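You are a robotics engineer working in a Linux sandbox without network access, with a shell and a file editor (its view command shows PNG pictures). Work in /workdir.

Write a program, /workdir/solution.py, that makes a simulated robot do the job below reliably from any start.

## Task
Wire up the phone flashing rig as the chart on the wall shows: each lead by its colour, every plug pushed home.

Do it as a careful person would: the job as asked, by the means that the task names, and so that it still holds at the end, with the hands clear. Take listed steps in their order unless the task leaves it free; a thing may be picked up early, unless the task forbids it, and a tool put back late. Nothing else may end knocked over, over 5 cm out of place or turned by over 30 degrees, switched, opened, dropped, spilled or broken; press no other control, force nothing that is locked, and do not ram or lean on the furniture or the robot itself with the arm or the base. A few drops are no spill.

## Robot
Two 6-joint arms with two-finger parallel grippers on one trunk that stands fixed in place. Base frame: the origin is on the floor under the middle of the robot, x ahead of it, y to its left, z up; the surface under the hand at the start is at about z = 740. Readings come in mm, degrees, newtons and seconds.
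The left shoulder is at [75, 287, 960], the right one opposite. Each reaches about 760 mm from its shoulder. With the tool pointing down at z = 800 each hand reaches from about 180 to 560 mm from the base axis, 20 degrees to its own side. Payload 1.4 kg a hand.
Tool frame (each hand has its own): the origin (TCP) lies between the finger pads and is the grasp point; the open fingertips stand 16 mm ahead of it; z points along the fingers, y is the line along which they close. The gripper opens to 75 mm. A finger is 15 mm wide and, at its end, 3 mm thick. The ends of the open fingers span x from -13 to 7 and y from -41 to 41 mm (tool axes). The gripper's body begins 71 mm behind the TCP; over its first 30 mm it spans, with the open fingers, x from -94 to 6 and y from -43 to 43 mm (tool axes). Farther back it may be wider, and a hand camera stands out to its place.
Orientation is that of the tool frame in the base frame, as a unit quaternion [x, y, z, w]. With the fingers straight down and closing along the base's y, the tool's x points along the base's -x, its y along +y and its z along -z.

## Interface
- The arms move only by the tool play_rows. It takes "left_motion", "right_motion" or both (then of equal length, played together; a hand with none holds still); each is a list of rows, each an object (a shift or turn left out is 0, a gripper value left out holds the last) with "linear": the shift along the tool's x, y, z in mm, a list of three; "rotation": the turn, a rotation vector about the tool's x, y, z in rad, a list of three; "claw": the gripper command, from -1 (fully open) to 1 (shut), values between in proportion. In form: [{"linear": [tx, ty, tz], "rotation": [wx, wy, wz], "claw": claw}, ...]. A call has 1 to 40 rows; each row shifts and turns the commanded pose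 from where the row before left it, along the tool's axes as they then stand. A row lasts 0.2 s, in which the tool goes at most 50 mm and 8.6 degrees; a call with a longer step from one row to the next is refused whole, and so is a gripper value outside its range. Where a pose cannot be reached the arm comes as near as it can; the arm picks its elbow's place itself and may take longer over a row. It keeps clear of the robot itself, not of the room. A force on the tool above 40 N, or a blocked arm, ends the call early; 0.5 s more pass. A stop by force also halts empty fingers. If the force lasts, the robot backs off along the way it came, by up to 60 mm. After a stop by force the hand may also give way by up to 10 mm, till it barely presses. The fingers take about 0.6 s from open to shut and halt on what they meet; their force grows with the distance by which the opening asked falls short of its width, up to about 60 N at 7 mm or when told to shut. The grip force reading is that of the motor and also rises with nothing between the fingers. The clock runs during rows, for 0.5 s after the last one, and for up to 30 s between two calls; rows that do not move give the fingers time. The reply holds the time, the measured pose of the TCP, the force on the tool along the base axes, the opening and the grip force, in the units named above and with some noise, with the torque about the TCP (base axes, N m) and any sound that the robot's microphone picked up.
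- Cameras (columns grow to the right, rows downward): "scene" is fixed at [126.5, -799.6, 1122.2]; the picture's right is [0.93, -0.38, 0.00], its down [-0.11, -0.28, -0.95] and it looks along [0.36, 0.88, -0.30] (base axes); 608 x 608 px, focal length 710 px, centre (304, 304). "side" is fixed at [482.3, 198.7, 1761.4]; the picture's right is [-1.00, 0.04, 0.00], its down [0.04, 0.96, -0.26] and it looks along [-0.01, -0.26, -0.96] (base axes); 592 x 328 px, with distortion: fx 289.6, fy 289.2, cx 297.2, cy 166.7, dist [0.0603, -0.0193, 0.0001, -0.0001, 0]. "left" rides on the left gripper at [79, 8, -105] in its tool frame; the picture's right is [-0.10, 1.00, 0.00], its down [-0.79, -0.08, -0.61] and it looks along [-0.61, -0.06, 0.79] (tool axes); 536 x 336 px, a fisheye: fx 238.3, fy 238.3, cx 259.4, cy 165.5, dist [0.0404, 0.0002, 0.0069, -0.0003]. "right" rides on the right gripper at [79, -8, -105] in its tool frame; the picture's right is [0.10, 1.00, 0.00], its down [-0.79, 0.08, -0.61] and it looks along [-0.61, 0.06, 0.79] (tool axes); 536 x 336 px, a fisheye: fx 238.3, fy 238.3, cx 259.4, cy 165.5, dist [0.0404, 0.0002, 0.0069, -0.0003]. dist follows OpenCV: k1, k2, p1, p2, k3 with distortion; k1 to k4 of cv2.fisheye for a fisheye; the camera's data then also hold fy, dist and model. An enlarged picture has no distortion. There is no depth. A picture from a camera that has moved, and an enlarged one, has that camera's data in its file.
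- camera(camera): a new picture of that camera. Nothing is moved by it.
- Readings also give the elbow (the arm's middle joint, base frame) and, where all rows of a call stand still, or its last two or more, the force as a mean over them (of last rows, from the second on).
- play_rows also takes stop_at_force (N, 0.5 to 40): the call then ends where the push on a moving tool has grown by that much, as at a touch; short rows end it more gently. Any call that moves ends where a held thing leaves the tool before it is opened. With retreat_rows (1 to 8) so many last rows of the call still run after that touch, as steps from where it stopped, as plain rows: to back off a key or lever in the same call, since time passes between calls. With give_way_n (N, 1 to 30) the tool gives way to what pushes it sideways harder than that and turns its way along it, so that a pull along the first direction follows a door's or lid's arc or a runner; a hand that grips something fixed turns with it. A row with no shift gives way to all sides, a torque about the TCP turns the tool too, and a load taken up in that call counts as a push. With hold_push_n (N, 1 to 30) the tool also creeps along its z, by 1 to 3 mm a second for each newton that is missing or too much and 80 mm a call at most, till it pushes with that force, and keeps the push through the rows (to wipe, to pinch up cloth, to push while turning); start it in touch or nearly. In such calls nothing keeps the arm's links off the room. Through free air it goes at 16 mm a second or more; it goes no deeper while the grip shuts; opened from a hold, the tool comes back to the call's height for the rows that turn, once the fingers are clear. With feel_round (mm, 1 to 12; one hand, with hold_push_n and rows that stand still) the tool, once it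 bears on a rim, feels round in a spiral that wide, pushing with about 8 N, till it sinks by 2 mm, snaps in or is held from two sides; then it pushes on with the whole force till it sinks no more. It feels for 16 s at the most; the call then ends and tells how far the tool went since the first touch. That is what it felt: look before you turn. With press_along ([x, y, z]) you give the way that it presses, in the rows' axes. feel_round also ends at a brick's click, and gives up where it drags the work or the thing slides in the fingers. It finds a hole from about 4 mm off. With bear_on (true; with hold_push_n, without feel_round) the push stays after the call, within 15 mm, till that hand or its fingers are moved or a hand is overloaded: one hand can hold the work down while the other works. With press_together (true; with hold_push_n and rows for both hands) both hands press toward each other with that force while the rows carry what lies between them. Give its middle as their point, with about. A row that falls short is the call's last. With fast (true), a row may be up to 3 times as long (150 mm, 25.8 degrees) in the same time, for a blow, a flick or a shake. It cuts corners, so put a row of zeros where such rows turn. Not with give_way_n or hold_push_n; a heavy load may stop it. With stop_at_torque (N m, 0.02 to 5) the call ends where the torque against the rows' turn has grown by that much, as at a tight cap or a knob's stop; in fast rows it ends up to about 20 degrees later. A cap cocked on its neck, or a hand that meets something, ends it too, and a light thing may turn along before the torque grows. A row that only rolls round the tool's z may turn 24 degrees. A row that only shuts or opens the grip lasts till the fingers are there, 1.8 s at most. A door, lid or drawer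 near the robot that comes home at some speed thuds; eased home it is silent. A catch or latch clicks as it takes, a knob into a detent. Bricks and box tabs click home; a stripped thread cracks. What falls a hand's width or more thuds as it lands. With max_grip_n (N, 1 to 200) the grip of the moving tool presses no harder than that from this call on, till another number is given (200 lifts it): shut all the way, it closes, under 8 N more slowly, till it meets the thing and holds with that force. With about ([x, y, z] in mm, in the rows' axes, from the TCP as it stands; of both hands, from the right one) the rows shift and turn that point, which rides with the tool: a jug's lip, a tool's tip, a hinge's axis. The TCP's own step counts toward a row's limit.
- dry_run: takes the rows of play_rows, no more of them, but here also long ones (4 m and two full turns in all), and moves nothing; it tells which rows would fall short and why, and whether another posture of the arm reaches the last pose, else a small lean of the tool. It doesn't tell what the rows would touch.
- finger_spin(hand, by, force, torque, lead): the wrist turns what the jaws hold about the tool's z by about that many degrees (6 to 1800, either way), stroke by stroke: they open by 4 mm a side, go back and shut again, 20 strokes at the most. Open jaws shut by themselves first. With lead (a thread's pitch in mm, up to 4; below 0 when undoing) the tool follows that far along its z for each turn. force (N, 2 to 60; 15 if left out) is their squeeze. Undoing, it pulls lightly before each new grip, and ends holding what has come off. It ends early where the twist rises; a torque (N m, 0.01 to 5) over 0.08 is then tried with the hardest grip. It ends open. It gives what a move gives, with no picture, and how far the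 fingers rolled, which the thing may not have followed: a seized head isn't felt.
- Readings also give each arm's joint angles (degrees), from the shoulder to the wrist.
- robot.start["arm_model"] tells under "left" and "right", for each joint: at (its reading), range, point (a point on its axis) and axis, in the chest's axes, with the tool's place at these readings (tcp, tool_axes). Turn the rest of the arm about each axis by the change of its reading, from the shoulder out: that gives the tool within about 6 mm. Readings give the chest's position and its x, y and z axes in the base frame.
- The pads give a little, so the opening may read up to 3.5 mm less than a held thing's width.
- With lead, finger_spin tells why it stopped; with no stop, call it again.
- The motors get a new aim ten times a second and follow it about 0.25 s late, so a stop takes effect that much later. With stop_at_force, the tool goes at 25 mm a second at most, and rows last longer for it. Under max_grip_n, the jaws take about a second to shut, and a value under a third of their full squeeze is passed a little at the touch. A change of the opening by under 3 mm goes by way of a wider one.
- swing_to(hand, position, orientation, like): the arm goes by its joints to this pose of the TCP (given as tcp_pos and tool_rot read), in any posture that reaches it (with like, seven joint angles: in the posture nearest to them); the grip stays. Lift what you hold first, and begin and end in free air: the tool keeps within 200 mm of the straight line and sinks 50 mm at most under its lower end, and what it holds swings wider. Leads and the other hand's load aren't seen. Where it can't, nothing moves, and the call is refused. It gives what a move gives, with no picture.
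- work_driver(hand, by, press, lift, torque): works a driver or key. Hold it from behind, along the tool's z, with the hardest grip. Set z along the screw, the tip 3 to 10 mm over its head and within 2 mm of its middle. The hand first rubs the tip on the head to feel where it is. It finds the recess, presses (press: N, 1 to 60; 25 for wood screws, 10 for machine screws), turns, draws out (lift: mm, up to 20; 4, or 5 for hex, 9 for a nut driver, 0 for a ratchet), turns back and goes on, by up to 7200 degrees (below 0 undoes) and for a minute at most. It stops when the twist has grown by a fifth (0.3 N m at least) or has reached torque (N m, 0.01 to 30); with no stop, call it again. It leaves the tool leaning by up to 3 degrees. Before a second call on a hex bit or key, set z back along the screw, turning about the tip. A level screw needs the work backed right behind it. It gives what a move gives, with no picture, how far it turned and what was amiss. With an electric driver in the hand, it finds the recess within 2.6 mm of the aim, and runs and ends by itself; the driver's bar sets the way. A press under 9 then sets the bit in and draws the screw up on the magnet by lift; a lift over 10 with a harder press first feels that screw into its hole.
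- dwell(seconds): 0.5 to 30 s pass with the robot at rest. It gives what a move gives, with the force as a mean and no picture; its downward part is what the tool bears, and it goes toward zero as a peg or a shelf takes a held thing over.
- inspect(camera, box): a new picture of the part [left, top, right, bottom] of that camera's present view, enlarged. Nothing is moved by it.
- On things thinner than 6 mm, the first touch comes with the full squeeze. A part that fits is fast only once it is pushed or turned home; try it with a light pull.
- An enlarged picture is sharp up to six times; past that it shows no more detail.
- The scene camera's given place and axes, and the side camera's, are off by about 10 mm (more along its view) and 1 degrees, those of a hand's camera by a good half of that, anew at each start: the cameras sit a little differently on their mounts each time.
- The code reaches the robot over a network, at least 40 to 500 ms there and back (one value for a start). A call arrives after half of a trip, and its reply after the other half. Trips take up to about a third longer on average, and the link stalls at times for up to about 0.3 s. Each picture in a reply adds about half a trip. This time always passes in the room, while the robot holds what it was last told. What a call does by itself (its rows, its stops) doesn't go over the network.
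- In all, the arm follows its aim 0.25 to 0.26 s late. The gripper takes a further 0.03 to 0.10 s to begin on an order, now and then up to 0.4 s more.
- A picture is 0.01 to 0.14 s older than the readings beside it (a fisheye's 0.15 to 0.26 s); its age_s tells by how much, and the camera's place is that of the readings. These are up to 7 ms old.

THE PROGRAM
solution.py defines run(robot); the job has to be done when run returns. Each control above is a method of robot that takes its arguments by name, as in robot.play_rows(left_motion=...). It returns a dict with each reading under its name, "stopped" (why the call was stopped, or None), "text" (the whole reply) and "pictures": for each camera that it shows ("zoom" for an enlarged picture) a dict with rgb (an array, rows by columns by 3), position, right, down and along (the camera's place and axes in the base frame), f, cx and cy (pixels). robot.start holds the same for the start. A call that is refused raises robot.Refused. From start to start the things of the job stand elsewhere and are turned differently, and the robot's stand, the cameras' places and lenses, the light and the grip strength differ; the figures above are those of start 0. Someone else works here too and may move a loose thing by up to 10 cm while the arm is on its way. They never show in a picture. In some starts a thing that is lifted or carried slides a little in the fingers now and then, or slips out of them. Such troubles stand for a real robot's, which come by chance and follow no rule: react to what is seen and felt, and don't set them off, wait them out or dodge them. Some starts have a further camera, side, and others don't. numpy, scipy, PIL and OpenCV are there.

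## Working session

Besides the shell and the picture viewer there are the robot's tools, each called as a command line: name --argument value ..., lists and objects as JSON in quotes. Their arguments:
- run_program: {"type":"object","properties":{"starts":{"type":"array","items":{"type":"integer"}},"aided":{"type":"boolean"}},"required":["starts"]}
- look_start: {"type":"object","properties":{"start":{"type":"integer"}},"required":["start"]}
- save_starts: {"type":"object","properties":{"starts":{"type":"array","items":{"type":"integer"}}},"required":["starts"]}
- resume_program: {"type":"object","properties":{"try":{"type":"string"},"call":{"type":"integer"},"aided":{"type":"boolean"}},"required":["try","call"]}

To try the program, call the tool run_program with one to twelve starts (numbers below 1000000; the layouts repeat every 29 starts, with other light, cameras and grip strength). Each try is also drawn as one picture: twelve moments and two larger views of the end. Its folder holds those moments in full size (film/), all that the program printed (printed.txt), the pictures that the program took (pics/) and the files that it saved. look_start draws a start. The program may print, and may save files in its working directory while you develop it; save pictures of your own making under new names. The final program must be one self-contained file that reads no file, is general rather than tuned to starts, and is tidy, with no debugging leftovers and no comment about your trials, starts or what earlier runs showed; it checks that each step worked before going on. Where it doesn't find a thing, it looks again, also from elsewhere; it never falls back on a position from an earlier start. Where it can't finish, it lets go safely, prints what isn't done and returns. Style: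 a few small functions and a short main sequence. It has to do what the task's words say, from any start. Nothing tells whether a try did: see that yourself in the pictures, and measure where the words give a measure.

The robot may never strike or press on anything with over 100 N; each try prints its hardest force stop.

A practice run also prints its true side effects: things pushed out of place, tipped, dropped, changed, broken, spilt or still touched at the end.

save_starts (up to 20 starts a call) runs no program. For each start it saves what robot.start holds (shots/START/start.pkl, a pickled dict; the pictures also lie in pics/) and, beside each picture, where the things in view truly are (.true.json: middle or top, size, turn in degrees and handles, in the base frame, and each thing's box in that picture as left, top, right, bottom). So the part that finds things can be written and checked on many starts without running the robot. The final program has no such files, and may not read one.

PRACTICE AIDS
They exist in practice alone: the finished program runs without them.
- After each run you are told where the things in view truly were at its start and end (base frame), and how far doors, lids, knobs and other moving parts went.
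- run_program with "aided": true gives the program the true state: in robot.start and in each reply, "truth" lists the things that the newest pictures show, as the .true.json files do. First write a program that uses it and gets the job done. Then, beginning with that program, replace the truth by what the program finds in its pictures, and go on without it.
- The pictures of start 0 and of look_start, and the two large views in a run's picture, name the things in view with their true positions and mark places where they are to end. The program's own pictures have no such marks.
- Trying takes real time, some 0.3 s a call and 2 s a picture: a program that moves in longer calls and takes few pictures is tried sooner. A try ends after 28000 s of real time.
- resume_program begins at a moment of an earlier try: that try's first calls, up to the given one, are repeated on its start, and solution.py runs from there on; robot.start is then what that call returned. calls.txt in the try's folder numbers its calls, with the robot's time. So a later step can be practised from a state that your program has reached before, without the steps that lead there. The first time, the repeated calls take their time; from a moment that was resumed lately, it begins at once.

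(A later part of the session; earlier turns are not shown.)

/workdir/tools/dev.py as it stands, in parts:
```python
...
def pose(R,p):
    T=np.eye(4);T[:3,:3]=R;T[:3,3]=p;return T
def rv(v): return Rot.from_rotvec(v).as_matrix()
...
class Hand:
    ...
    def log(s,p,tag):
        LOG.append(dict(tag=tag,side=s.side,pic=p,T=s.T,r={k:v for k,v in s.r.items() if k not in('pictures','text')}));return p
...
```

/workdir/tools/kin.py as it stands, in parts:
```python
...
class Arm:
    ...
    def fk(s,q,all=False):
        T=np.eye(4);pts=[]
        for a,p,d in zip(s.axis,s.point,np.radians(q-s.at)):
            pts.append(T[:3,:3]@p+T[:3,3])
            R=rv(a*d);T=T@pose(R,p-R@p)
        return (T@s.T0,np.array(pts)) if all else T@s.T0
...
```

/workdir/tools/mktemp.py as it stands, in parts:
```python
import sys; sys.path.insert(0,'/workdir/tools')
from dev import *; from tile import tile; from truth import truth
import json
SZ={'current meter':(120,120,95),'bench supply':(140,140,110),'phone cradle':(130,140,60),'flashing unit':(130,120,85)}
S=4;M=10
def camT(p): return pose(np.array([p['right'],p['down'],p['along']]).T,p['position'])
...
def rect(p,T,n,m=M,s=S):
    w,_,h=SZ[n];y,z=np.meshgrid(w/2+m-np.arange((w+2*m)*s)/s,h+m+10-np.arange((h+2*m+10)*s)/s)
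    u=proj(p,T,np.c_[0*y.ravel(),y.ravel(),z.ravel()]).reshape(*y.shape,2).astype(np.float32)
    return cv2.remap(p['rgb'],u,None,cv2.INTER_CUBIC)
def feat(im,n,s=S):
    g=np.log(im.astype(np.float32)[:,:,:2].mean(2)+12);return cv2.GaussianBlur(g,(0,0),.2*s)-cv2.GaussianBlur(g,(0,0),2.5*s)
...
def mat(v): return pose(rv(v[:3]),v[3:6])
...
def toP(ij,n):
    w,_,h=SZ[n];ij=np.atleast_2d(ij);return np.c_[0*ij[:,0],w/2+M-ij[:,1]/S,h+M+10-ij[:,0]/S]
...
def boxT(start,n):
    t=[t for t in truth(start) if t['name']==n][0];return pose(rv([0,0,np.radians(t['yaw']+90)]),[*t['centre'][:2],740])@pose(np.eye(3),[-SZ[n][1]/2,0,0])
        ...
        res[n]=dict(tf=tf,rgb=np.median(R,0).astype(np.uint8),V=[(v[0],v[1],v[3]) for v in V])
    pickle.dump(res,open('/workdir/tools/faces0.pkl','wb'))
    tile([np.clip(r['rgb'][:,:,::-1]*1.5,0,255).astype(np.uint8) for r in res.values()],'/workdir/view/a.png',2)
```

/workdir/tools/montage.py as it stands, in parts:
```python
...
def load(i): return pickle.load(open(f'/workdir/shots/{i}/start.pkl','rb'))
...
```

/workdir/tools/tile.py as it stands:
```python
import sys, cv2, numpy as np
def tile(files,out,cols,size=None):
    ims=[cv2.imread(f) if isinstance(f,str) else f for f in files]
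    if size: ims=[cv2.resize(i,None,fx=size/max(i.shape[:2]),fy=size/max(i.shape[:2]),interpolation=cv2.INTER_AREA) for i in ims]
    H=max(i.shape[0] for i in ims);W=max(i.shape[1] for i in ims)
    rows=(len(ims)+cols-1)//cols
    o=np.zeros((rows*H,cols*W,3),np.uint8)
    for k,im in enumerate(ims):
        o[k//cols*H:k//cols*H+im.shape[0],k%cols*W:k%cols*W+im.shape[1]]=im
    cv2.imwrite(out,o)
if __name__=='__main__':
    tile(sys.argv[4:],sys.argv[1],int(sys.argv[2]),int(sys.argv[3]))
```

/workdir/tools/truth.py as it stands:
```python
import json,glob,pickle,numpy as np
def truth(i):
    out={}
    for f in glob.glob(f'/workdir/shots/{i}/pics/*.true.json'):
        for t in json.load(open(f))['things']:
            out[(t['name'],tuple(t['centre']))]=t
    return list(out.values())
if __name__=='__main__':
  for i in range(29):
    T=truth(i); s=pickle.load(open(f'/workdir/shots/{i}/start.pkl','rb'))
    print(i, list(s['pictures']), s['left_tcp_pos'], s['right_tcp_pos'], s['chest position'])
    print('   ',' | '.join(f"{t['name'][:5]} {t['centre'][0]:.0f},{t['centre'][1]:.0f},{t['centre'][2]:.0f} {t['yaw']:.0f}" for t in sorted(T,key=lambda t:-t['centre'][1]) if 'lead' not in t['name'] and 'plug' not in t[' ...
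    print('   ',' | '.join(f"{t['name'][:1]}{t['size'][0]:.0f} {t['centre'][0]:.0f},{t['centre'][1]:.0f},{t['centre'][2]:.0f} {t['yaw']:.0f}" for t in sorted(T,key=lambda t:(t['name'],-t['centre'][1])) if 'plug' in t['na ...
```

View /workdir/view/a.png

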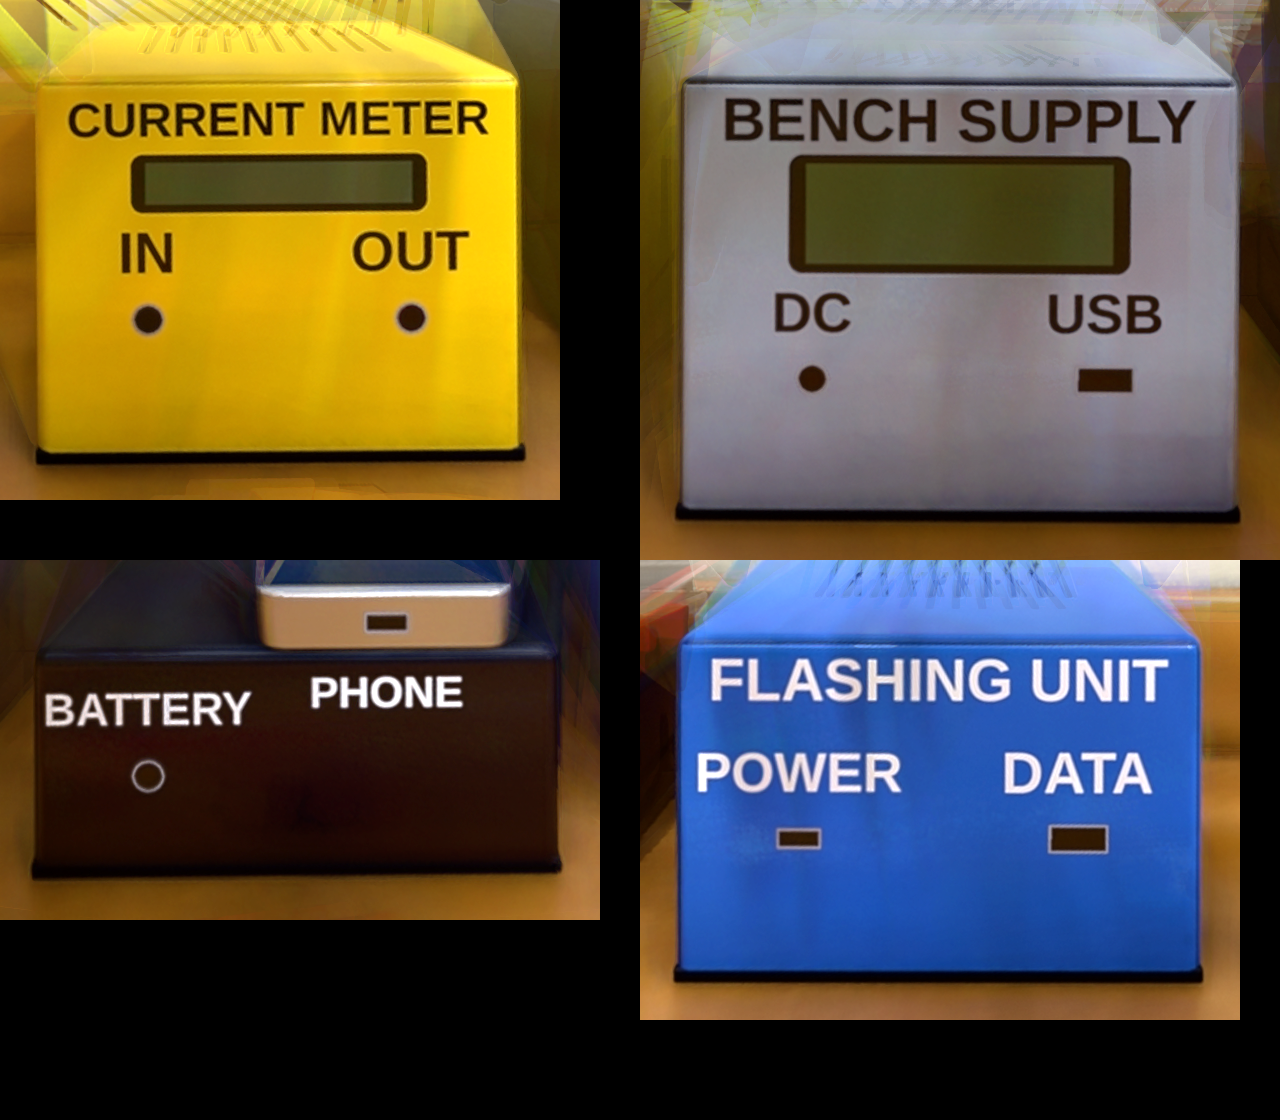

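```bash
cd /workdir; cat > /tmp/t.py <<'E'
import sys; sys.path.insert(0,'/workdir/tools')
from mktemp import *
from scipy.ndimage import map_coordinates, gaussian_filter1d
np.set_printoptions(precision=2,suppress=True,linewidth=200)
res=pickle.load(open('/workdir/tools/faces0.pkl','rb'))
socks={'current meter':[(148,319),(411,317)],'bench supply':[(172,378),(465,380)],'phone cradle':[(148,216),(386,62)],'flashing unit':[(158,278),(438,279)]}
def edge(g,a,b,sign=0):
    a,b=np.array(a,float),np.array(b,float);t=np.linspace(0,1,400);P=a+np.outer(t,b-a)
    v=gaussian_filter1d(map_coordinates(g,[P[:,1],P[:,0]],order=3),400/np.linalg.norm(b-a)*.6,order=1)
    return P[np.argmax(abs(v) if not sign else v*sign)]
for n,r in res.items():
    w,_,h=SZ[n];g=r['rgb'].astype(float).mean(2);H,W=g.shape;yz=lambda p:toP([p[1],p[0]],n)[0,1:]
    print(n)
    b=[edge(g,(x,H-44),(x,H-30),1) for x in np.linspace(60,W-60,9)];b=np.array([yz(p) for p in b]);print(' bottom',np.polyfit(b[:,0],b[:,1],1)*[57.3,1])
    b=[edge(g,(x,H-60),(x,H-44),-1) for x in np.linspace(60,W-60,9)];b=np.array([yz(p) for p in b]);print(' basetop',np.polyfit(b[:,0],b[:,1],1)*[57.3,1])
    print(' ends',yz(edge(g,(25,H-44),(45,H-44),-1)),yz(edge(g,(W-45,H-46),(W-25,H-46),1)))
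    for x,y in socks[n]:
        hw=19 if x<300 and n!='flashing unit' or n=='current meter' else 33
        sg=1
        l,rr,t,bb=edge(g,(x,y),(x-hw,y),1),edge(g,(x,y),(x+hw,y),1),edge(g,(x,y),(x,y-19),1),edge(g,(x,y),(x,y+19),1)
        print(' sock',yz([(l[0]+rr[0])/2,(t[1]+bb[1])/2]),(rr[0]-l[0])/S,(bb[1]-t[1])/S)
E
python3 /tmp/t.py
```

```text
current meter
 bottom [-0.46 -0.68]
 basetop [-0.38  2.28]
 ends [61.19  1.  ] [-61.23   1.5 ]
 sock [33.02 35.21] 6.857142857142854 6.583333333333329
 sock [-32.81  35.64] 6.69047619047619 6.428571428571431
bench supply
 bottom [ 0.38 -0.4 ]
 basetop [0.29 2.46]
 ends [71.32  1.  ] [-69.98   1.5 ]
 sock [37.04 35.41] 6.6785714285714235 6.488095238095227
 sock [-36.23  35.02] 13.315789473684205 5.642857142857153
phone cradle
 bottom [-0.27  0.5 ]
 basetop [-0.71  3.98]
 ends [67.12  1.  ] [-64.29   1.5 ]
 sock [38.07 25.98] 6.857142857142854 6.44047619047619
 sock [-21.53  64.49] 9.862781954887225 3.4880952380952372
flashing unit
 bottom [ 0.08 -0.64]
 basetop [0.05 2.38]
 ends [66.72  1.  ] [-65.64   1.5 ]
 sock [35.41 35.45] 9.656015037593981 3.607142857142861
 sock [-34.5  35.3] 13.481203007518786 5.678571428571431
```

```bash
cd /workdir; cat > tools/mktemp2.py <<'E'
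import sys; sys.path.insert(0,'/workdir/tools')
from mktemp import *
res=pickle.load(open('/workdir/tools/faces0.pkl','rb'))
logs={s:pickle.load(open(f'/workdir/runs/007_start{s}/log.pkl','rb'))['log'] for s in(1,16)}
old={'current meter':[33.02+35.21j,-32.81+35.64j],'bench supply':[37.04+35.41j,-36.23+35.02j],'phone cradle':[38.07+25.98j,-21.53+64.49j],'flashing unit':[35.41+35.45j,-34.5+35.3j]}
new={'current meter':[33+35.5j,-33+35.5j],'bench supply':[37+35.5j,-37+35.5j],'phone cradle':[36.7+25.1j,-23.8+63.3j],'flashing unit':[35+35.5j,-35+35.5j]}
for n,r in res.items():
    a=(old[n][0]-old[n][1])/(new[n][0]-new[n][1]);b=old[n][0]-a*new[n][0]
    V=[]
    for s,k,T in r['V']:
        T=T@pose(rv([np.angle(a),0,0]),[0,b.real,b.imag]);T[:3,3]/=abs(a);V.append((s,k,T))
    R=np.array([rect(logs[s][k]['pic'],T,n) for s,k,T in V])
    r.update(V=V,tf=np.median([feat(x,n) for x in R],0).astype(np.float32),rgb=np.median(R,0).astype(np.uint8))
pickle.dump(res,open('/workdir/tools/faces1.pkl','wb'))
E
python3 tools/mktemp2.py; cat > /tmp/t.py <<'E'
import sys; sys.path.insert(0,'/workdir/tools')
from mktemp import *; from kin import Arm
res=pickle.load(open('/workdir/tools/faces1.pkl','rb'))
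for s in(1,16):
  D=pickle.load(open(f'/workdir/runs/007_start{s}/log.pkl','rb'));L=D['log']
  for side in('left','right'):
    obs=[(L[k],boxT(s,n)@np.linalg.inv(T),T,n) for n,r in res.items() for s_,k,T in r['V'] if s_==s and L[k]['side']==side]
    A=Arm(D['start'],side);print(s,side)
    for l,W,T,n in obs[::3]:
        C=camT(l['pic']);q=np.array(l['r'][side+'_joint angles'])[[0,1,3,4,5,6]]
        print('  ',n[:5],q,'dpos',W[:3,3]-C[:3,3],'drot',np.degrees(Rot.from_matrix(W[:3,:3]@C[:3,:3].T).as_rotvec()),'fk',A.fk(q)[:3,3]-l['T'][:3,3])
    def mk(mode):
      def f(x):
        o=[]
        for l,W,T,n in obs:
            q=np.array(l['r'][side+'_joint angles'])[[0,1,3,4,5,6]];C=camT(l['pic'])
            P=A.fk(q+x[6:12]*(mode>0))@np.linalg.inv(A.fk(q))@C@mat(x[:6]*[.01745,.01745,.01745,1,1,1])
            E=np.linalg.inv(boxT(s,n))@P@T@pose(np.eye(3),[0,0,45]);o+=[*(E[:3,3]-[0,0,45]),*3*np.degrees(Rot.from_matrix(E[:3,:3]).as_rotvec())]
        return np.r_[o,x*.02]
      return f
    for mode in(0,1):
        r=least_squares(mk(mode),np.zeros(12));print('  mode',mode,r.x,'rms',np.sqrt((r.fun[:-12].reshape(-1,6)**2).mean(0))/[1,1,1,3,3,3])
E
python3 /tmp/t.py
```

```text
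1 left
   curre [  5.3   4.5 143.6 -22.8  90.9   0.6] dpos [-18.3  12.3   5.8] drot [ 2.3 -0.1  0.3] fk [-0.1  0.2  0.2]
   curre [-11.3 -11.  144.6   2.3  67.2 -41.2] dpos [-12.1  18.6  11.8] drot [ 2.1 -0.5 -0. ] fk [-0.3 -0.1 -0.3]
   bench [ 34.4   8.3 112.2  33.1 103.9  14.4] dpos [-13.3  13.8  14.2] drot [ 2.6 -0.9 -0.6] fk [ 0.   0.1 -0.4]
   phone [ 54.5  20.3 104.2  17.8 116.3   6.1] dpos [-18.5  12.9  16.1] drot [ 3.2 -1.8  0.3] fk [ 0.2 -0.6  0.4]
  mode 0 [  0.2   0.3   2.8   9.1   6.4 -21.2   0.    0.    0.    0.    0.    0. ] rms [2.3 1.1 1.4 0.4 0.5 0.3]
  mode 1 [ -0.   -2.    4.5  15.6   4.6 -19.8   0.2  -0.2  -0.4   0.8   1.    3. ] rms [1.8 1.1 0.7 0.4 0.4 0.3]
1 right
   bench [ 55.   40.   85.9  14.2 131.7  38.9] dpos [11.8  0.4 -8.8] drot [ 1.9  0.7 -1.3] fk [-0.   0.  -0.4]
   bench [ 52.5  27.5  94.1  19.3 116.6  33.8] dpos [ 6.9  2.5 -8.8] drot [ 1.6  1.3 -1.7] fk [0.1 0.2 0.3]
   phone [ 31.6   2.5 119.2  27.6  97.8  12.2] dpos [ -3.9  -1.8 -13.6] drot [ 2.1 -0.  -1.6] fk [0.2 0.2 0.1]
   flash [ 22.9  -5.7 143.   -0.8 118.9   9.2] dpos [ 6.6  1.6 -8.8] drot [ 2.6 -0.1 -1.8] fk [-0.  -0.3  0.2]
  mode 0 [ 0.4 -1.3  2.5  2.1 -8.6  6.5  0.   0.   0.   0.   0.   0. ] rms [2.2 2.2 1.6 0.4 0.5 0.3]
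  mode 1 [ -0.6  -8.3  11.1  29.1  -6.4   9.9  -0.6   0.2  -0.7   1.4  -0.8 -11.2] rms [1.2 1.4 1.8 0.4 0.5 0.3]
16 left
   curre [ 11.3   4.8 142.4 -21.7  98.8   6.3] dpos [-6.9  2.8 -0. ] drot [-0.3 -0.4  0.4] fk [-0.1  0.2 -0.4]
   curre [ -2.3 -12.9 147.   -1.4  76.2 -31.3] dpos [-8.3  3.5  2. ] drot [-0.6  0.1  0.4] fk [ 0.3 -0.1  0.4]
   bench [ 34.5   8.  112.2  32.9 103.7  14.4] dpos [-6.8  5.7  2.5] drot [-0.1 -0.3  0.3] fk [ 0.2 -0.3  0. ]
   phone [ 54.2  21.2 103.2  18.  116.8   5.7] dpos [-12.4   4.   -0.3] drot [ 0.6 -1.4  0.4] fk [ 0.2 -0.   0.3]
  mode 0 [-0.5  0.4  0.1  1.4 -1.3 -8.6  0.   0.   0.   0.   0.   0. ] rms [2.1 1.3 0.7 0.5 0.6 0.3]
  mode 1 [-1.1 -6.8  8.6 25.3 -0.2 -6.4 -0.1  0.1 -0.3  1.   0.2 11.3] rms [1.5 0.7 0.9 0.4 0.5 0.3]
16 right
   bench [ 55.2  39.3  87.4  13.  132.2  38.4] dpos [  7.8 -19.5  -7.9] drot [-4.   3.9  1.3] fk [0.1 0.7 0.7]
   bench [ 52.6  27.2  94.4  19.2 116.9  34.1] dpos [  5.9 -18.5  -4.5] drot [-3.7  4.3  1.1] fk [0.1 0.1 0. ]
   phone [ 31.8   2.4 119.7  27.4  97.9  12.3] dpos [ -5.2 -14.3   2.4] drot [-1.3  4.6  0.9] fk [-0.1  0.3 -0.3]
   flash [ 16.  -14.4 151.2  -4.7 108.4  -1.8] dpos [-2.9 -3.8 -3.5] drot [0.1 5.3 0.7] fk [-0.1 -0.5 -0.3]
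  mode 0 [  4.5   1.4  -0.6 -11.2  -3.6  -2.5   0.    0.    0.    0.    0.    0. ] rms [ 5.6 11.8  3.5  2.1  0.6  0.5]
  mode 1 [ -1.1   6.7  -6.9 -19.1  -2.4   6.6  -1.7   1.7  -2.6   7.1  -1.8   8.6] rms [1.5 3.2 1.9 0.5 0.4 0.3]
```

```bash
cd /workdir; mkdir -p src; cat > tools/mkatlas.py <<'E'
import sys; sys.path.insert(0,'/workdir/tools')
from mktemp import *
import lzma,zlib,base64,textwrap
res=pickle.load(open('/workdir/tools/faces1.pkl','rb'))
# atlas: 4 panels, 2 px/mm, y from +70 to -70 (280 px), z from 110 to 18 (184 px)
out=[]
for n in ['current meter','bench supply','phone cradle','flashing unit']:
    w,_,h=SZ[n];g=res[n]['rgb'].astype(np.float32)[:,:,:2].mean(2)
    y,z=np.meshgrid(70-(np.arange(280)+.5)/2,110-(np.arange(184)+.5)/2)
    s=lambda a:cv2.remap(a,((w/2+M-y)*S).astype(np.float32),((h+M+10-z)*S).astype(np.float32),cv2.INTER_LINEAR,borderMode=cv2.BORDER_REPLICATE)
    k=np.ones((21,21),np.uint8)
    if n in('current meter','bench supply'):
        bg=s(cv2.morphologyEx(cv2.medianBlur(g,3),cv2.MORPH_CLOSE,np.ones((151,3),np.uint8)));r=s(g)/bg
        ink=(r<.6)&(abs(y)<w/2-4)&(z<h-3.5);a=np.where(ink,1,0)
        d=(abs(y)<(33.2 if w==120 else 38.4))&((z>63.6)&(z<74.4) if w==120 else (z>64)&(z<89.4))
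        box=(abs(y)<(37 if w==120 else 43))&((z>62)&(z<76.4) if w==120 else (z>62)&(z<91.2))
        a=np.where(box&(r<.75),1,a);a=np.where(d,2,a)
    else:
        bg=s(cv2.morphologyEx(g,cv2.MORPH_OPEN,k));gs=s(g);top=s(cv2.dilate(g,np.ones((13,13),np.uint8)))
        ink=(gs-bg>.5*(top-bg))&(gs-bg>22)&(abs(y)<w/2-2)&(z<(53 if w==130 and h==60 else h-4));a=np.where(ink,1,0)
        if h==60:
            ph=(y<7)&(y>-54)&(z>57)&(z<69.5);a=np.where(ph,1,a);a=np.where((abs(y+23.8)<4.9)&(abs(z-63.3)<1.8),0,a)
    out.append(a.astype(np.uint8))
A=np.array(out);b=lzma.compress(A.tobytes(),preset=9);print(len(b),len(zlib.compress(A.tobytes(),9)))
import bz2;b=bz2.compress(A.tobytes());print(len(b))
open('/workdir/src/atlas.txt','w').write('\n'.join(textwrap.wrap(base64.b64encode(b).decode(),112)))
tile([cv2.cvtColor(np.array([0,255,128],np.uint8)[a],cv2.COLOR_GRAY2BGR) for a in A],'/workdir/view/a.png',4)
E
python3 tools/mkatlas.py; wc src/atlas.txt
```

```text
2448 2897
2489
  29   30 3349 src/atlas.txt
```

View /workdir/view/a.png

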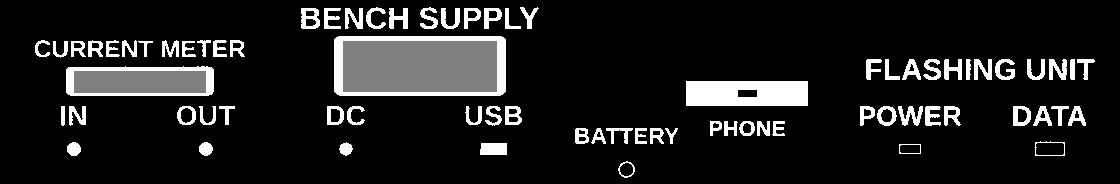

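```bash
cd /workdir; python3 - <<'E'
s=open('tools/mkatlas.py').read()
s=s.replace("a=np.where(box&(r<.75),1,a);","a=np.where((z>61)&(z<(79 if w==120 else 92.5)),0,a);a=np.where(box,1,a);")
s=s.replace("ph=(y<7)&(y>-54)&(z>57)&(z<69.5);a=np.where(ph,1,a);","ph=(y<8.5)&(y>-56.5)&(z>56.6)&(z<72.5);a=np.where(ph,2,a);a=np.where(ph&(abs(y+23.8)<20)&(z<71.5),1,a);")
s=s.replace("    out.append(a.astype","    if w==130 and h==85:\n        a=np.where(z<42,0,a)\n        for yc,hw,hh in((35,4.85,1.8),(-35,6.7,2.85)): a=np.where((abs(y-yc)<hw+.55)&(abs(z-35.5)<hh+.55)&~((abs(y-yc)<hw)&(abs(z-35.5)<hh)),1,a)\n    out.append(a.astype")
s=s.replace("import bz2;b=bz2.compress(A.tobytes());print(len(b))","")
open('tools/mkatlas.py','w').write(s)
E
python3 tools/mkatlas.py
cat > src/a_head.py <<'E'
"""Wire up the phone flashing rig: calibrate on the boxes, then fetch each plug and push it home by sight and feel."""
import base64
import lzma
from collections import namedtuple

import cv2
import numpy as np
from scipy.optimize import least_squares
from scipy.spatial.transform import Rotation

TABLE = 740.0
Box = namedtuple('Box', 'width depth height ink')
BOXES = {'meter': Box(120, 120, 95, -1), 'supply': Box(140, 140, 110, -1),
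         'cradle': Box(130, 140, 72, 1), 'flasher': Box(130, 120, 85, 1)}

# The print on the four front panels, 2 px a mm: 0 bare, 1 ink, 2 glass or trim.
PANELS = dict(zip(BOXES, np.frombuffer(lzma.decompress(base64.b64decode('''
@ATLAS@
''')), np.uint8).reshape(4, 184, 280)))


class Trouble(Exception):
    """A step did not work out."""


# ---------------------------------------------------------------- geometry

def pose(place=(0, 0, 0), turn=(0, 0, 0)):
    """The 4x4 pose at a place, turned by a rotation vector in degrees."""
    matrix = np.eye(4)
    matrix[:3, :3] = cv2.Rodrigues(np.radians(np.asarray(turn, float)))[0]
    matrix[:3, 3] = place
    return matrix


def twist(matrix):
    """A pose as six numbers: its place and its rotation vector in degrees."""
    return np.r_[matrix[:3, 3], Rotation.from_matrix(matrix[:3, :3]).as_rotvec(degrees=True)]


def nudge(six):
    return pose(six[:3], six[3:6])


def inverse(matrix):
    return np.linalg.inv(matrix)


def apply(matrix, points):
    return np.asarray(points, float) @ matrix[:3, :3].T + matrix[:3, 3]


def shifted(matrix, by):
    return pose(by) @ matrix


def heading(matrix):
    return np.degrees(np.arctan2(matrix[1, 0], matrix[0, 0]))


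def upright(x, y, yaw, z=TABLE):
    return pose((x, y, z), (0, 0, yaw))


def aimed(place, yaw, tilt, lean=0):
    """The tool pointing down, tilted forward along the heading yaw and leaning to the side."""
    return pose(place, (0, 0, yaw)) @ pose(turn=(lean, 0, 0)) @ pose(turn=(0, 180 - tilt, 0))


class Picture:
    """A picture with the pose of its camera."""

    def __init__(self, data, place):
        self.data, self.rgb, self.pose = data, data['rgb'], place

    def project(self, points):
        local, data = apply(inverse(self.pose), points), self.data
        if data.get('model') == 'fisheye':
            radius = np.hypot(local[..., 0], local[..., 1]) + 1e-9
            angle = np.arctan2(radius, local[..., 2])
            scale = angle * np.polyval([*data['dist'][::-1], 1], angle ** 2) / radius
        else:
            scale = 1 / np.maximum(local[..., 2], 1)
        return local[..., :2] * scale[..., None] * data['f'] + (data['cx'], data['cy'])

    def sample(self, points):
        """The colours seen at a grid of points in space."""
        return cv2.remap(self.rgb, self.project(points).astype(np.float32), None, cv2.INTER_LINEAR)

E
cat > src/b_hand.py <<'E'

# ---------------------------------------------------------------- the arms

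class Hand:
    """One arm with its camera. Its poses are the readings corrected by the calibration."""
    JOINTS = [0, 1, 3, 4, 5, 6]

    def __init__(self, robot, side):
        self.robot, self.side, self.reply = robot, side, robot.start
        self.sign = 1 if side == 'left' else -1
        model, chest = robot.start['arm_model'][side], np.array(robot.start['chest position'])
        self.zero, self.limits, self.axes, self.pivots = (
            np.array(model[key], float)[self.JOINTS] for key in ('at', 'range', 'axis', 'point'))
        self.pivots += chest
        self.axes /= np.linalg.norm(self.axes, axis=1)[:, None]
        self.flange = pose(chest + model['tcp'], Rotation.from_matrix(np.transpose(model['tool_axes'])).as_rotvec(True))
        data = robot.start['pictures'][side]
        self.lens = data
        self.nominal_mount = inverse(self.read_pose()) @ self.given_camera(data)
        self.mount, self.offsets = self.nominal_mount, np.zeros(6)

    def reading(self, name):
        return self.reply[f'{self.side}_{name}']

    def joints(self):
        return np.array(self.reading('joint angles'))[self.JOINTS]

    def read_pose(self):
        return pose(self.reading('tcp_pos'), Rotation.from_quat(self.reading('tool_rot')).as_rotvec(True))

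    @staticmethod
    def given_camera(data):
        axes = np.transpose([data['right'], data['down'], data['along']])
        return pose(data['position'], Rotation.from_matrix(axes).as_rotvec(True))

    def forward(self, joints):
        """The tool's pose at these joint angles, and how it moves per degree of each."""
        chain, lines = np.eye(4), []
        for axis, pivot, angle in zip(self.axes, self.pivots, joints - self.zero):
            lines.append((chain[:3, :3] @ axis, apply(chain, pivot)))
            turn = pose(turn=axis * angle)
            turn[:3, 3] = pivot - turn[:3, :3] @ pivot
            chain = chain @ turn
        tool = chain @ self.flange
        axes, pivots = np.transpose(lines, (1, 0, 2))
        return tool, np.c_[np.radians(np.cross(axes, tool[:3, 3] - pivots)), axes].T

    def solve(self, goal):
        """The joint readings that bring the tool to the goal, and the degrees left to the nearest joint limit."""
        joints = np.array([0, 30, 90, 40, 90, 0.0])
        for _ in range(40):
            tool, jacobian = self.forward(joints + self.offsets)
            error = np.r_[goal[:3, 3] - tool[:3, 3], twist(goal @ inverse(tool))[3:]]
            if np.abs(error).max() < 0.01:
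                return joints, np.abs(np.diff(self.limits).T / 2 - np.abs(joints - self.limits.mean(1))).min() \
                    if ((joints > self.limits[:, 0]) & (joints < self.limits[:, 1])).all() else -1
            step = np.linalg.lstsq(jacobian, error, rcond=None)[0]
            joints = joints + step * min(1, 20 / np.abs(step).max())
        return joints, -90

    def correction(self, joints, offsets):
        return self.forward(joints + offsets)[0] @ inverse(self.forward(joints)[0])

    def pose(self):
        return self.correction(self.joints(), self.offsets) @ self.read_pose()

    def play(self, rows, **options):
        self.reply = self.robot.play_rows(**{f'{self.side}_motion': rows}, **options)
        return self.reply['stopped']

    def rows_to(self, goal, step):
        start = self.read_pose()
        end = inverse(self.correction(self.solve(goal)[0], self.offsets)) @ goal
        shift, turn = np.split(twist(inverse(start) @ end), 2)
        count = int(np.clip(np.ceil(max(np.linalg.norm(shift) / step, np.linalg.norm(turn) / 7)), 1, 38))
        return [{'linear': (shift @ pose(turn=turn * i / count)[:3, :3] / count).tolist(),
                 'rotation': np.radians(turn / count).tolist()} for i in range(count)]

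    def move(self, goal, within=10.0, step=30.0):
        """Go straight to the goal, and take up what the soft joints leave over."""
        for _ in range(5):
            if self.play(self.rows_to(goal, step) + [{}]):
                raise Trouble(f"the {self.side} hand was stopped: {self.reply['stopped']}")
            miss = twist(inverse(goal) @ self.pose())
            if max(np.linalg.norm(miss[:3]), np.linalg.norm(miss[3:])) < within:
                return

    def grip(self, gap):
        self.play([{'claw': float(1 - gap / 37.5)}, {}])
        return self.reading('finger_gap')

    def picture(self, data):
        picture = Picture(data, self.pose() @ self.mount)
        picture.joints, picture.tool = self.joints(), self.read_pose()
        return picture

    def look(self):
        return self.picture(self.robot.camera(camera=self.side)['pictures'][self.side])

    def zoom(self, points):
        """An enlarged picture that takes in these points."""
        pixels = self.picture(self.lens).project(points)
        size = np.array(self.lens['rgb'].shape[1::-1])
        half = np.clip(np.ptp(pixels, axis=0).max() / 2, 40, size.min() / 2 - 1)
        middle = np.clip((pixels.min(0) + pixels.max(0)) / 2, half, size - half)
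        box = np.r_[middle - half, middle + half].astype(int).tolist()
        return self.picture(self.robot.inspect(camera=self.side, box=box)['pictures']['zoom'])

E
cat > src/c_face.py <<'E'

# ---------------------------------------------------------------- seeing the boxes
# A box's frame lies at the foot of its front panel, in the middle: x into the box, y to the left, z up.

def panel_grid(scale, side=0, rim=0):
    """The points of a panel's picture at so many px a mm, with margins in mm."""
    y, z = np.meshgrid(70 + side - (np.arange(round((140 + 2 * side) * scale)) + 0.5) / scale,
                       110 + rim - (np.arange(round((92 + 2 * rim) * scale)) + 0.5) / scale)
    return np.dstack([0 * y, y, z])


def detail(grey, scale):
    grey = grey.astype(np.float32)
    return cv2.GaussianBlur(grey, (0, 0), max(0.6, 0.25 * scale)) - cv2.GaussianBlur(grey, (0, 0), 2.5 * scale)


def seen_print(picture, place, grid, scale):
    return detail(np.log(picture.sample(apply(place, grid))[..., :2].mean(2) + 25), scale)


def known_print(name, scale):
    ink = np.float32([0, 1, 0.6])[PANELS[name]] * BOXES[name].ink
    return detail(cv2.resize(ink, None, fx=scale / 2, fy=scale / 2,
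                             interpolation=cv2.INTER_AREA if scale < 2 else cv2.INTER_LINEAR), scale)


def search_panel(picture, name, guess, side, rim, variants):
    """Slide a panel's print over the picture, on planes near the guess; gives the best match and its pose."""
    rows, columns = np.nonzero(PANELS[name])
    top, left = rows.min() // 2, columns.min() // 2
    template = known_print(name, 1)[top:rows.max() // 2 + 1, left:columns.max() // 2 + 1]
    grid, best = panel_grid(1, side, rim), (0, guess)
    for variant in variants:
        place = guess @ variant
        scores = cv2.matchTemplate(seen_print(picture, place, grid, 1), template, cv2.TM_CCOEFF_NORMED)
        _, score, _, (column, row) = cv2.minMaxLoc(scores[top:top + 2 * rim + 1, left:left + 2 * side + 1])
        if score > best[0]:
            best = score, place @ pose((0, side - column, rim - row))
    return best


def patch_corners(name, template):
    """Where the print has 12 mm squares with edges both ways."""
    strength = cv2.cornerMinEigenVal(template, 40)
    trim = cv2.dilate(np.uint8(PANELS[name] == 2), np.ones((25, 25), np.uint8))
    return [(row - 24, column - 24) for row in range(24, 345, 16) for column in range(24, 537, 24)
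            if strength[row, column] > 0.08 * strength.max() and not trim[row // 2, column // 2]]


def match_patches(picture, place, template, corners, reach):
    """Points of the print, and the pixels at which the picture shows them."""
    seen, pairs = seen_print(picture, place, panel_grid(4, reach, reach), 4), []
    for row, column in corners:
        scores = cv2.matchTemplate(seen[row:row + 48 + 8 * reach, column:column + 48 + 8 * reach],
                                   template[row:row + 48, column:column + 48], cv2.TM_CCOEFF_NORMED)
        _, score, _, (x, y) = cv2.minMaxLoc(scores)
        if score > 0.7 and 0 < min(x, y) and max(x, y) < 8 * reach:
            fine = [(a - c) / (2 * (a - 2 * b + c) - 1e-9) for a, b, c in (scores[y, x - 1:x + 2], scores[y - 1:y + 2, x])]
            point = np.array([0, 64 - column / 4, 104 - row / 4])
            pairs.append((point, point + (0, reach - (x + fine[0]) / 4, reach - (y + fine[1]) / 4)))
    points, found = np.reshape(pairs, (-1, 2, 3)).transpose(1, 0, 2)
    return points, picture.project(apply(place, found))


def fit_panel(picture, name, guess, doubt, reaches=(4, 2, 1)):
    """The box's pose from its print, or None. The guess's turn is trusted to within doubt degrees."""
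    template, place = known_print(name, 4), guess
    corners = patch_corners(name, template)
    px_per_mm = picture.data['f'] / np.linalg.norm(guess[:3, 3] - picture.pose[:3, 3])
    for reach in reaches:
        points, pixels = match_patches(picture, place, template, corners, reach)
        if len(points) < 8:
            return None

        def misses(six):
            return np.r_[(picture.project(apply(guess @ nudge(six), points)) - pixels).ravel() / (0.15 * px_per_mm),
                         six[3:] / doubt]
        fit = least_squares(misses, twist(inverse(guess) @ place), loss='soft_l1' if reach > 2 else 'cauchy')
        place = guess @ nudge(fit.x)
    good = np.hypot(*fit.fun[:-3].reshape(-1, 2).T) < 2
    picture.note = (good.sum(), len(points), len(corners))
    return place if good.sum() >= max(8, 0.6 * len(points)) and np.ptp(points[good, 1]) > 20 else None


def find_panel(picture, name, guess, spread):
    """A rough pose of a box that stands within about spread mm of the guess, or None."""
    variants = [pose((x, 0, 0), (roll, 0, yaw)) for x in np.arange(-spread, spread + 1, 15).clip(-60, 60)[:, None].ravel()
                for roll in (-5, 0, 5) for yaw in (-14, 0, 14)]
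    score, place = search_panel(picture, name, guess, spread, 45, variants)
    variants = [pose((x, 0, 0), (roll, 0, yaw)) for x in (-7, 0, 7) for roll in (-2, 0, 2) for yaw in (-6, 0, 6)]
    score, place = search_panel(picture, name, place, 12, 12, variants)
    picture.score = score
    return place if score > 0.5 else None


def panel_outline(name, place, margin):
    half, top = BOXES[name].width / 2 + margin, BOXES[name].height + margin
    return apply(place, [(0, y, z) for y in (-half, half) for z in (15 - margin, top)])

E
cat > tools/build.py <<'E'
import sys,glob
parts=sorted(glob.glob('/workdir/src/[a-y]_*.py'))
if len(sys.argv)>1: parts=[p for p in parts if 'main' not in p or '+main' in sys.argv]+[a for a in sys.argv[1:] if a[0]!='+']
s=''.join(open(p).read() for p in parts).replace('@ATLAS@',open('/workdir/src/atlas.txt').read())
open('/workdir/solution.py','w').write(s)
E
cat > tools/lib.py <<'E'
import glob,pickle,sys,json
sys.path.insert(0,'/workdir/tools')
exec(''.join(open(p).read() for p in sorted(glob.glob('/workdir/src/[a-y]_*.py'))).replace('@ATLAS@',open('/workdir/src/atlas.txt').read()))
from tile import tile
from truth import truth
np.set_printoptions(precision=1,suppress=True,linewidth=200)
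NAMES={'current meter':'meter','bench supply':'supply','phone cradle':'cradle','flashing unit':'flasher'}
def true_box(start,name):
    t=[t for t in truth(start%29) if NAMES.get(t['name'])==name]
    return upright(*t[0]['centre'][:2],t[0]['yaw']+90)@pose((-BOXES[name].depth/2,0,0)) if t else None
E
cat > /tmp/t.py <<'E'
import sys; sys.path.insert(0,'/workdir/tools')
from lib import *
import time
res=pickle.load(open('/workdir/tools/faces1.pkl','rb'))
for s in(1,16):
  L=pickle.load(open(f'/workdir/runs/007_start{s}/log.pkl','rb'))['log']
  for n,r in res.items():
    for s_,k,T in r['V'][::3]:
        if s_!=s: continue
        w=L[k-1]['pic'];z=L[k]['pic'];P=Picture(w,Hand.given_camera(w));Z=Picture(z,Hand.given_camera(z))
        t=time.time();g=find_panel(P,NAMES[n],upright(500,true_box(s,NAMES[n])[1,3]+60,0),120);t1=time.time()
        f=fit_panel(Z,NAMES[n],g,10) if g is not None else None
        print(s,n[:5],round(P.score,2),g is not None and twist(inverse(Z.pose@T)@g),f is not None and (twist(inverse(Z.pose@T)@f),Z.note),round(t1-t,1),round(time.time()-t1,1))
E
python3 /tmp/t.py
```

```text
2368 2870
1 curre 0.81 [ 4.  -1.4 -1.1 -0.7  0.  -3.7] False 4.1 0.5
1 curre 0.8 [ 7.8 -3.2 -3.   0.2 -0.4 -2.1] False 2.4 0.3
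1 bench 0.59 [-1.9  2.3  0.4  2.   0.6  6.7] False 2.8 0.5
1 bench 0.77 [ 0.3 -0.8 -1.1 -0.4  1.4 -1.7] False 2.4 0.3
1 bench 0.8 [ 0.6 -1.1 -0.6 -0.4 -0.9 -0.6] False 2.2 0.3
1 phone 0.69 [-4.3 -0.6  1.6 -0.4  0.9 -1.1] False 2.4 0.3
1 phone 0.65 [-1.8 -1.3  0.8 -0.6  0.2 -1.7] False 2.1 0.3
1 phone 0.66 [ 1.5 -0.  -1.8  0.  -1.  -0.8] False 2.3 0.4
1 flash 0.73 [-3.1 -2.2  0.5 -2.1  0.8 -4.5] False 2.8 0.4
1 flash 0.69 [-0.9 -0.1 -0.8  0.3  1.   2.8] False 2.2 0.4
16 curre 0.79 [ 3.9 -0.2 -1.7 -0.1 -0.5  0.6] (array([ 0. ,  0. , -0. ,  0. ,  0. ,  0.1]), (np.int64(91), 92, 92)) 2.4 0.4
16 bench 0.66 [-5.7 -0.9 -0.1 -0.5  4.1  0.5] False 2.8 0.4
16 bench 0.83 [ 0.2 -0.5 -0.3  0.1 -0.5  0. ] (array([-0.2, -0. ,  0. , -0. ,  0.1, -0.1]), (np.int64(94), 108, 108)) 3.1 0.6
16 bench 0.8 [-1.5 -0.   0.4 -0.2 -0.2 -0.1] (array([-0.2,  0. ,  0.1,  0. ,  0.1, -0. ]), (np.int64(93), 108, 108)) 3.2 0.4
16 phone 0.68 [-5.8 -2.7  0.8 -3.7  4.4 -5.2] False 2.2 0.3
16 phone 0.71 [-0.2  1.7  0.3  2.7 -0.7  6.2] False 2.5 0.3
16 phone 0.59 [-2.5  1.6  1.   0.7 -1.1  0.9] (array([-0.9,  0.6,  0.4,  0.2,  0.4,  0.4]), (np.int64(64), 74, 74)) 2.9 0.4
16 flash 0.71 [-2.7 -2.4 -0.9 -1.5  5.1 -2. ] False 3.2 0.6
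```

```bash
cd /workdir; python3 - <<'E'
s=open('src/a_head.py').read()
s=s.replace("from scipy.optimize import least_squares\n","")
s=s.replace("class Picture:",'''def settle(misses, values, rounds=12):
    """Robust least squares by Gauss-Newton; the misses come in units of their expected size."""
    values = np.array(values, float)
    for turn in range(rounds):
        miss = misses(values)
        slopes = np.transpose([(misses(values + step) - miss) / 1e-3 for step in np.eye(len(values)) * 1e-3])
        scale = max(1.5, 2 * np.median(np.abs(miss)) * (turn < rounds / 2))
        weights = 1 / np.sqrt(1 + (miss / scale) ** 2)
        values -= np.linalg.lstsq(slopes * weights[:, None], miss * weights, rcond=1e-6)[0]
    return values, misses(values)


class Picture:''')
open('src/a_head.py','w').write(s)
s=open('src/b_hand.py').read()
a=s.index("                return joints, np.abs(np.diff");b=s.index("            step = np.linalg")
s=s[:a]+"                return joints, min((joints - self.limits[:, 0]).min(), (self.limits[:, 1] - joints).min())\n"+s[b:]
open('src/b_hand.py','w').write(s)
s=open('src/c_face.py').read()
s=s.replace("""        fit = least_squares(misses, twist(inverse(guess) @ place), loss='soft_l1' if reach > 2 else 'cauchy')
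        place = guess @ nudge(fit.x)
    good = np.hypot(*fit.fun[:-3].reshape(-1, 2).T) < 2""","""        six, left = settle(misses, twist(inverse(guess) @ place))
        place = guess @ nudge(six)
    good = np.hypot(*left[:-3].reshape(-1, 2).T) < 2""")
s=s.replace("np.arange(-spread, spread + 1, 15).clip(-60, 60)[:, None].ravel()","np.arange(-60, 61, 15) if abs(x) <= spread")
s=s.replace("(good.sum(), len(points)","(int(good.sum()), len(points)")
open('src/c_face.py','w').write(s)
E
python3 /tmp/t.py | cut -c1-150
```

```text
1 curre 0.81 [ 4.  -1.4 -1.1 -0.7  0.  -3.7] (array([ 0.2,  0. , -0. ,  0. , -0.1,  0.1]), (91, 92, 92)) 1.7 0.4
1 curre 0.8 [ 7.8 -3.2 -3.   0.2 -0.4 -2.1] (array([ 0.2, -0.1, -0.1, -0. , -0. , -0. ]), (91, 92, 92)) 1.3 0.3
1 bench 0.59 [-1.9  2.3  0.4  2.   0.6  6.7] (array([-0.1, -0. ,  0. , -0. ,  0. , -0.1]), (95, 108, 108)) 1.2 0.3
1 bench 0.77 [ 0.3 -0.8 -1.1 -0.4  1.4 -1.7] (array([-0.1, -0. ,  0.1, -0. ,  0. , -0. ]), (95, 108, 108)) 1.2 0.3
1 bench 0.8 [ 0.6 -1.1 -0.6 -0.4 -0.9 -0.6] (array([ 0. , -0.1, -0.1, -0. ,  0.1, -0.1]), (98, 108, 108)) 1.2 0.3
1 phone 0.69 [-4.3 -0.6  1.6 -0.4  0.9 -1.1] (array([-1.2, -0.1,  0.2, -0.2,  1.2, -0.5]), (74, 74, 74)) 1.2 0.3
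1 phone 0.65 [-1.8 -1.3  0.8 -0.6  0.2 -1.7] (array([-0.4, -0.1,  0.2, -0.1,  0.2, -0.1]), (69, 74, 74)) 1.1 0.3
1 phone 0.66 [ 1.5 -0.  -1.8  0.  -1.  -0.8] (array([-0.8, -0.1,  0.2, -0.1,  0.8, -0.3]), (70, 74, 74)) 1.1 0.3
1 flash 0.73 [-3.1 -2.2  0.5 -2.1  0.8 -4.5] (array([-0.1, -0. , -0. , -0. ,  0.1,  0. ]), (173, 185, 185)) 1.2 0.7
1 flash 0.69 [-0.9 -0.1 -0.8  0.3  1.   2.8] (array([-0.4, -0.1,  0.1, -0.1,  0.2, -0.1]), (172, 185, 185)) 1.2 0.4
16 curre 0.79 [ 3.9 -0.2 -1.7 -0.1 -0.5  0.6] (array([ 0. ,  0.1, -0. ,  0. ,  0. ,  0.1]), (91, 92, 92)) 1.1 0.3
16 bench 0.66 [-5.7 -0.9 -0.1 -0.5  4.1  0.5] (array([-0.1, -0. ,  0. , -0. ,  0. , -0.1]), (92, 103, 108)) 1.1 0.3
16 bench 0.83 [ 0.2 -0.5 -0.3  0.1 -0.5  0. ] (array([-0.2, -0. ,  0.1, -0. ,  0.1, -0.1]), (95, 108, 108)) 1.1 0.3
16 bench 0.8 [-1.5 -0.   0.4 -0.2 -0.2 -0.1] (array([-0.2,  0. ,  0.1,  0. ,  0.1, -0. ]), (93, 108, 108)) 1.1 0.3
16 phone 0.68 [-5.8 -2.7  0.8 -3.7  4.4 -5.2] (array([-0.4, -0.1,  0.1, -0.1,  0.3, -0.2]), (74, 74, 74)) 1.1 0.3
16 phone 0.71 [-0.2  1.7  0.3  2.7 -0.7  6.2] (array([-1.4, -0.1,  0.1, -0.2,  1.6, -0.5]), (66, 74, 74)) 1.1 0.3
16 phone 0.59 [-2.5  1.6  1.   0.7 -1.1  0.9] (array([-0.9,  0.6,  0.4,  0.2,  0.2,  0.4]), (64, 74, 74)) 1.2 0.3
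16 flash 0.71 [-2.7 -2.4 -0.9 -1.5  5.1 -2. ] (array([-0. ,  0. , -0. ,  0. ,  0.1,  0.1]), (173, 185, 185)) 1.1 0.5
```

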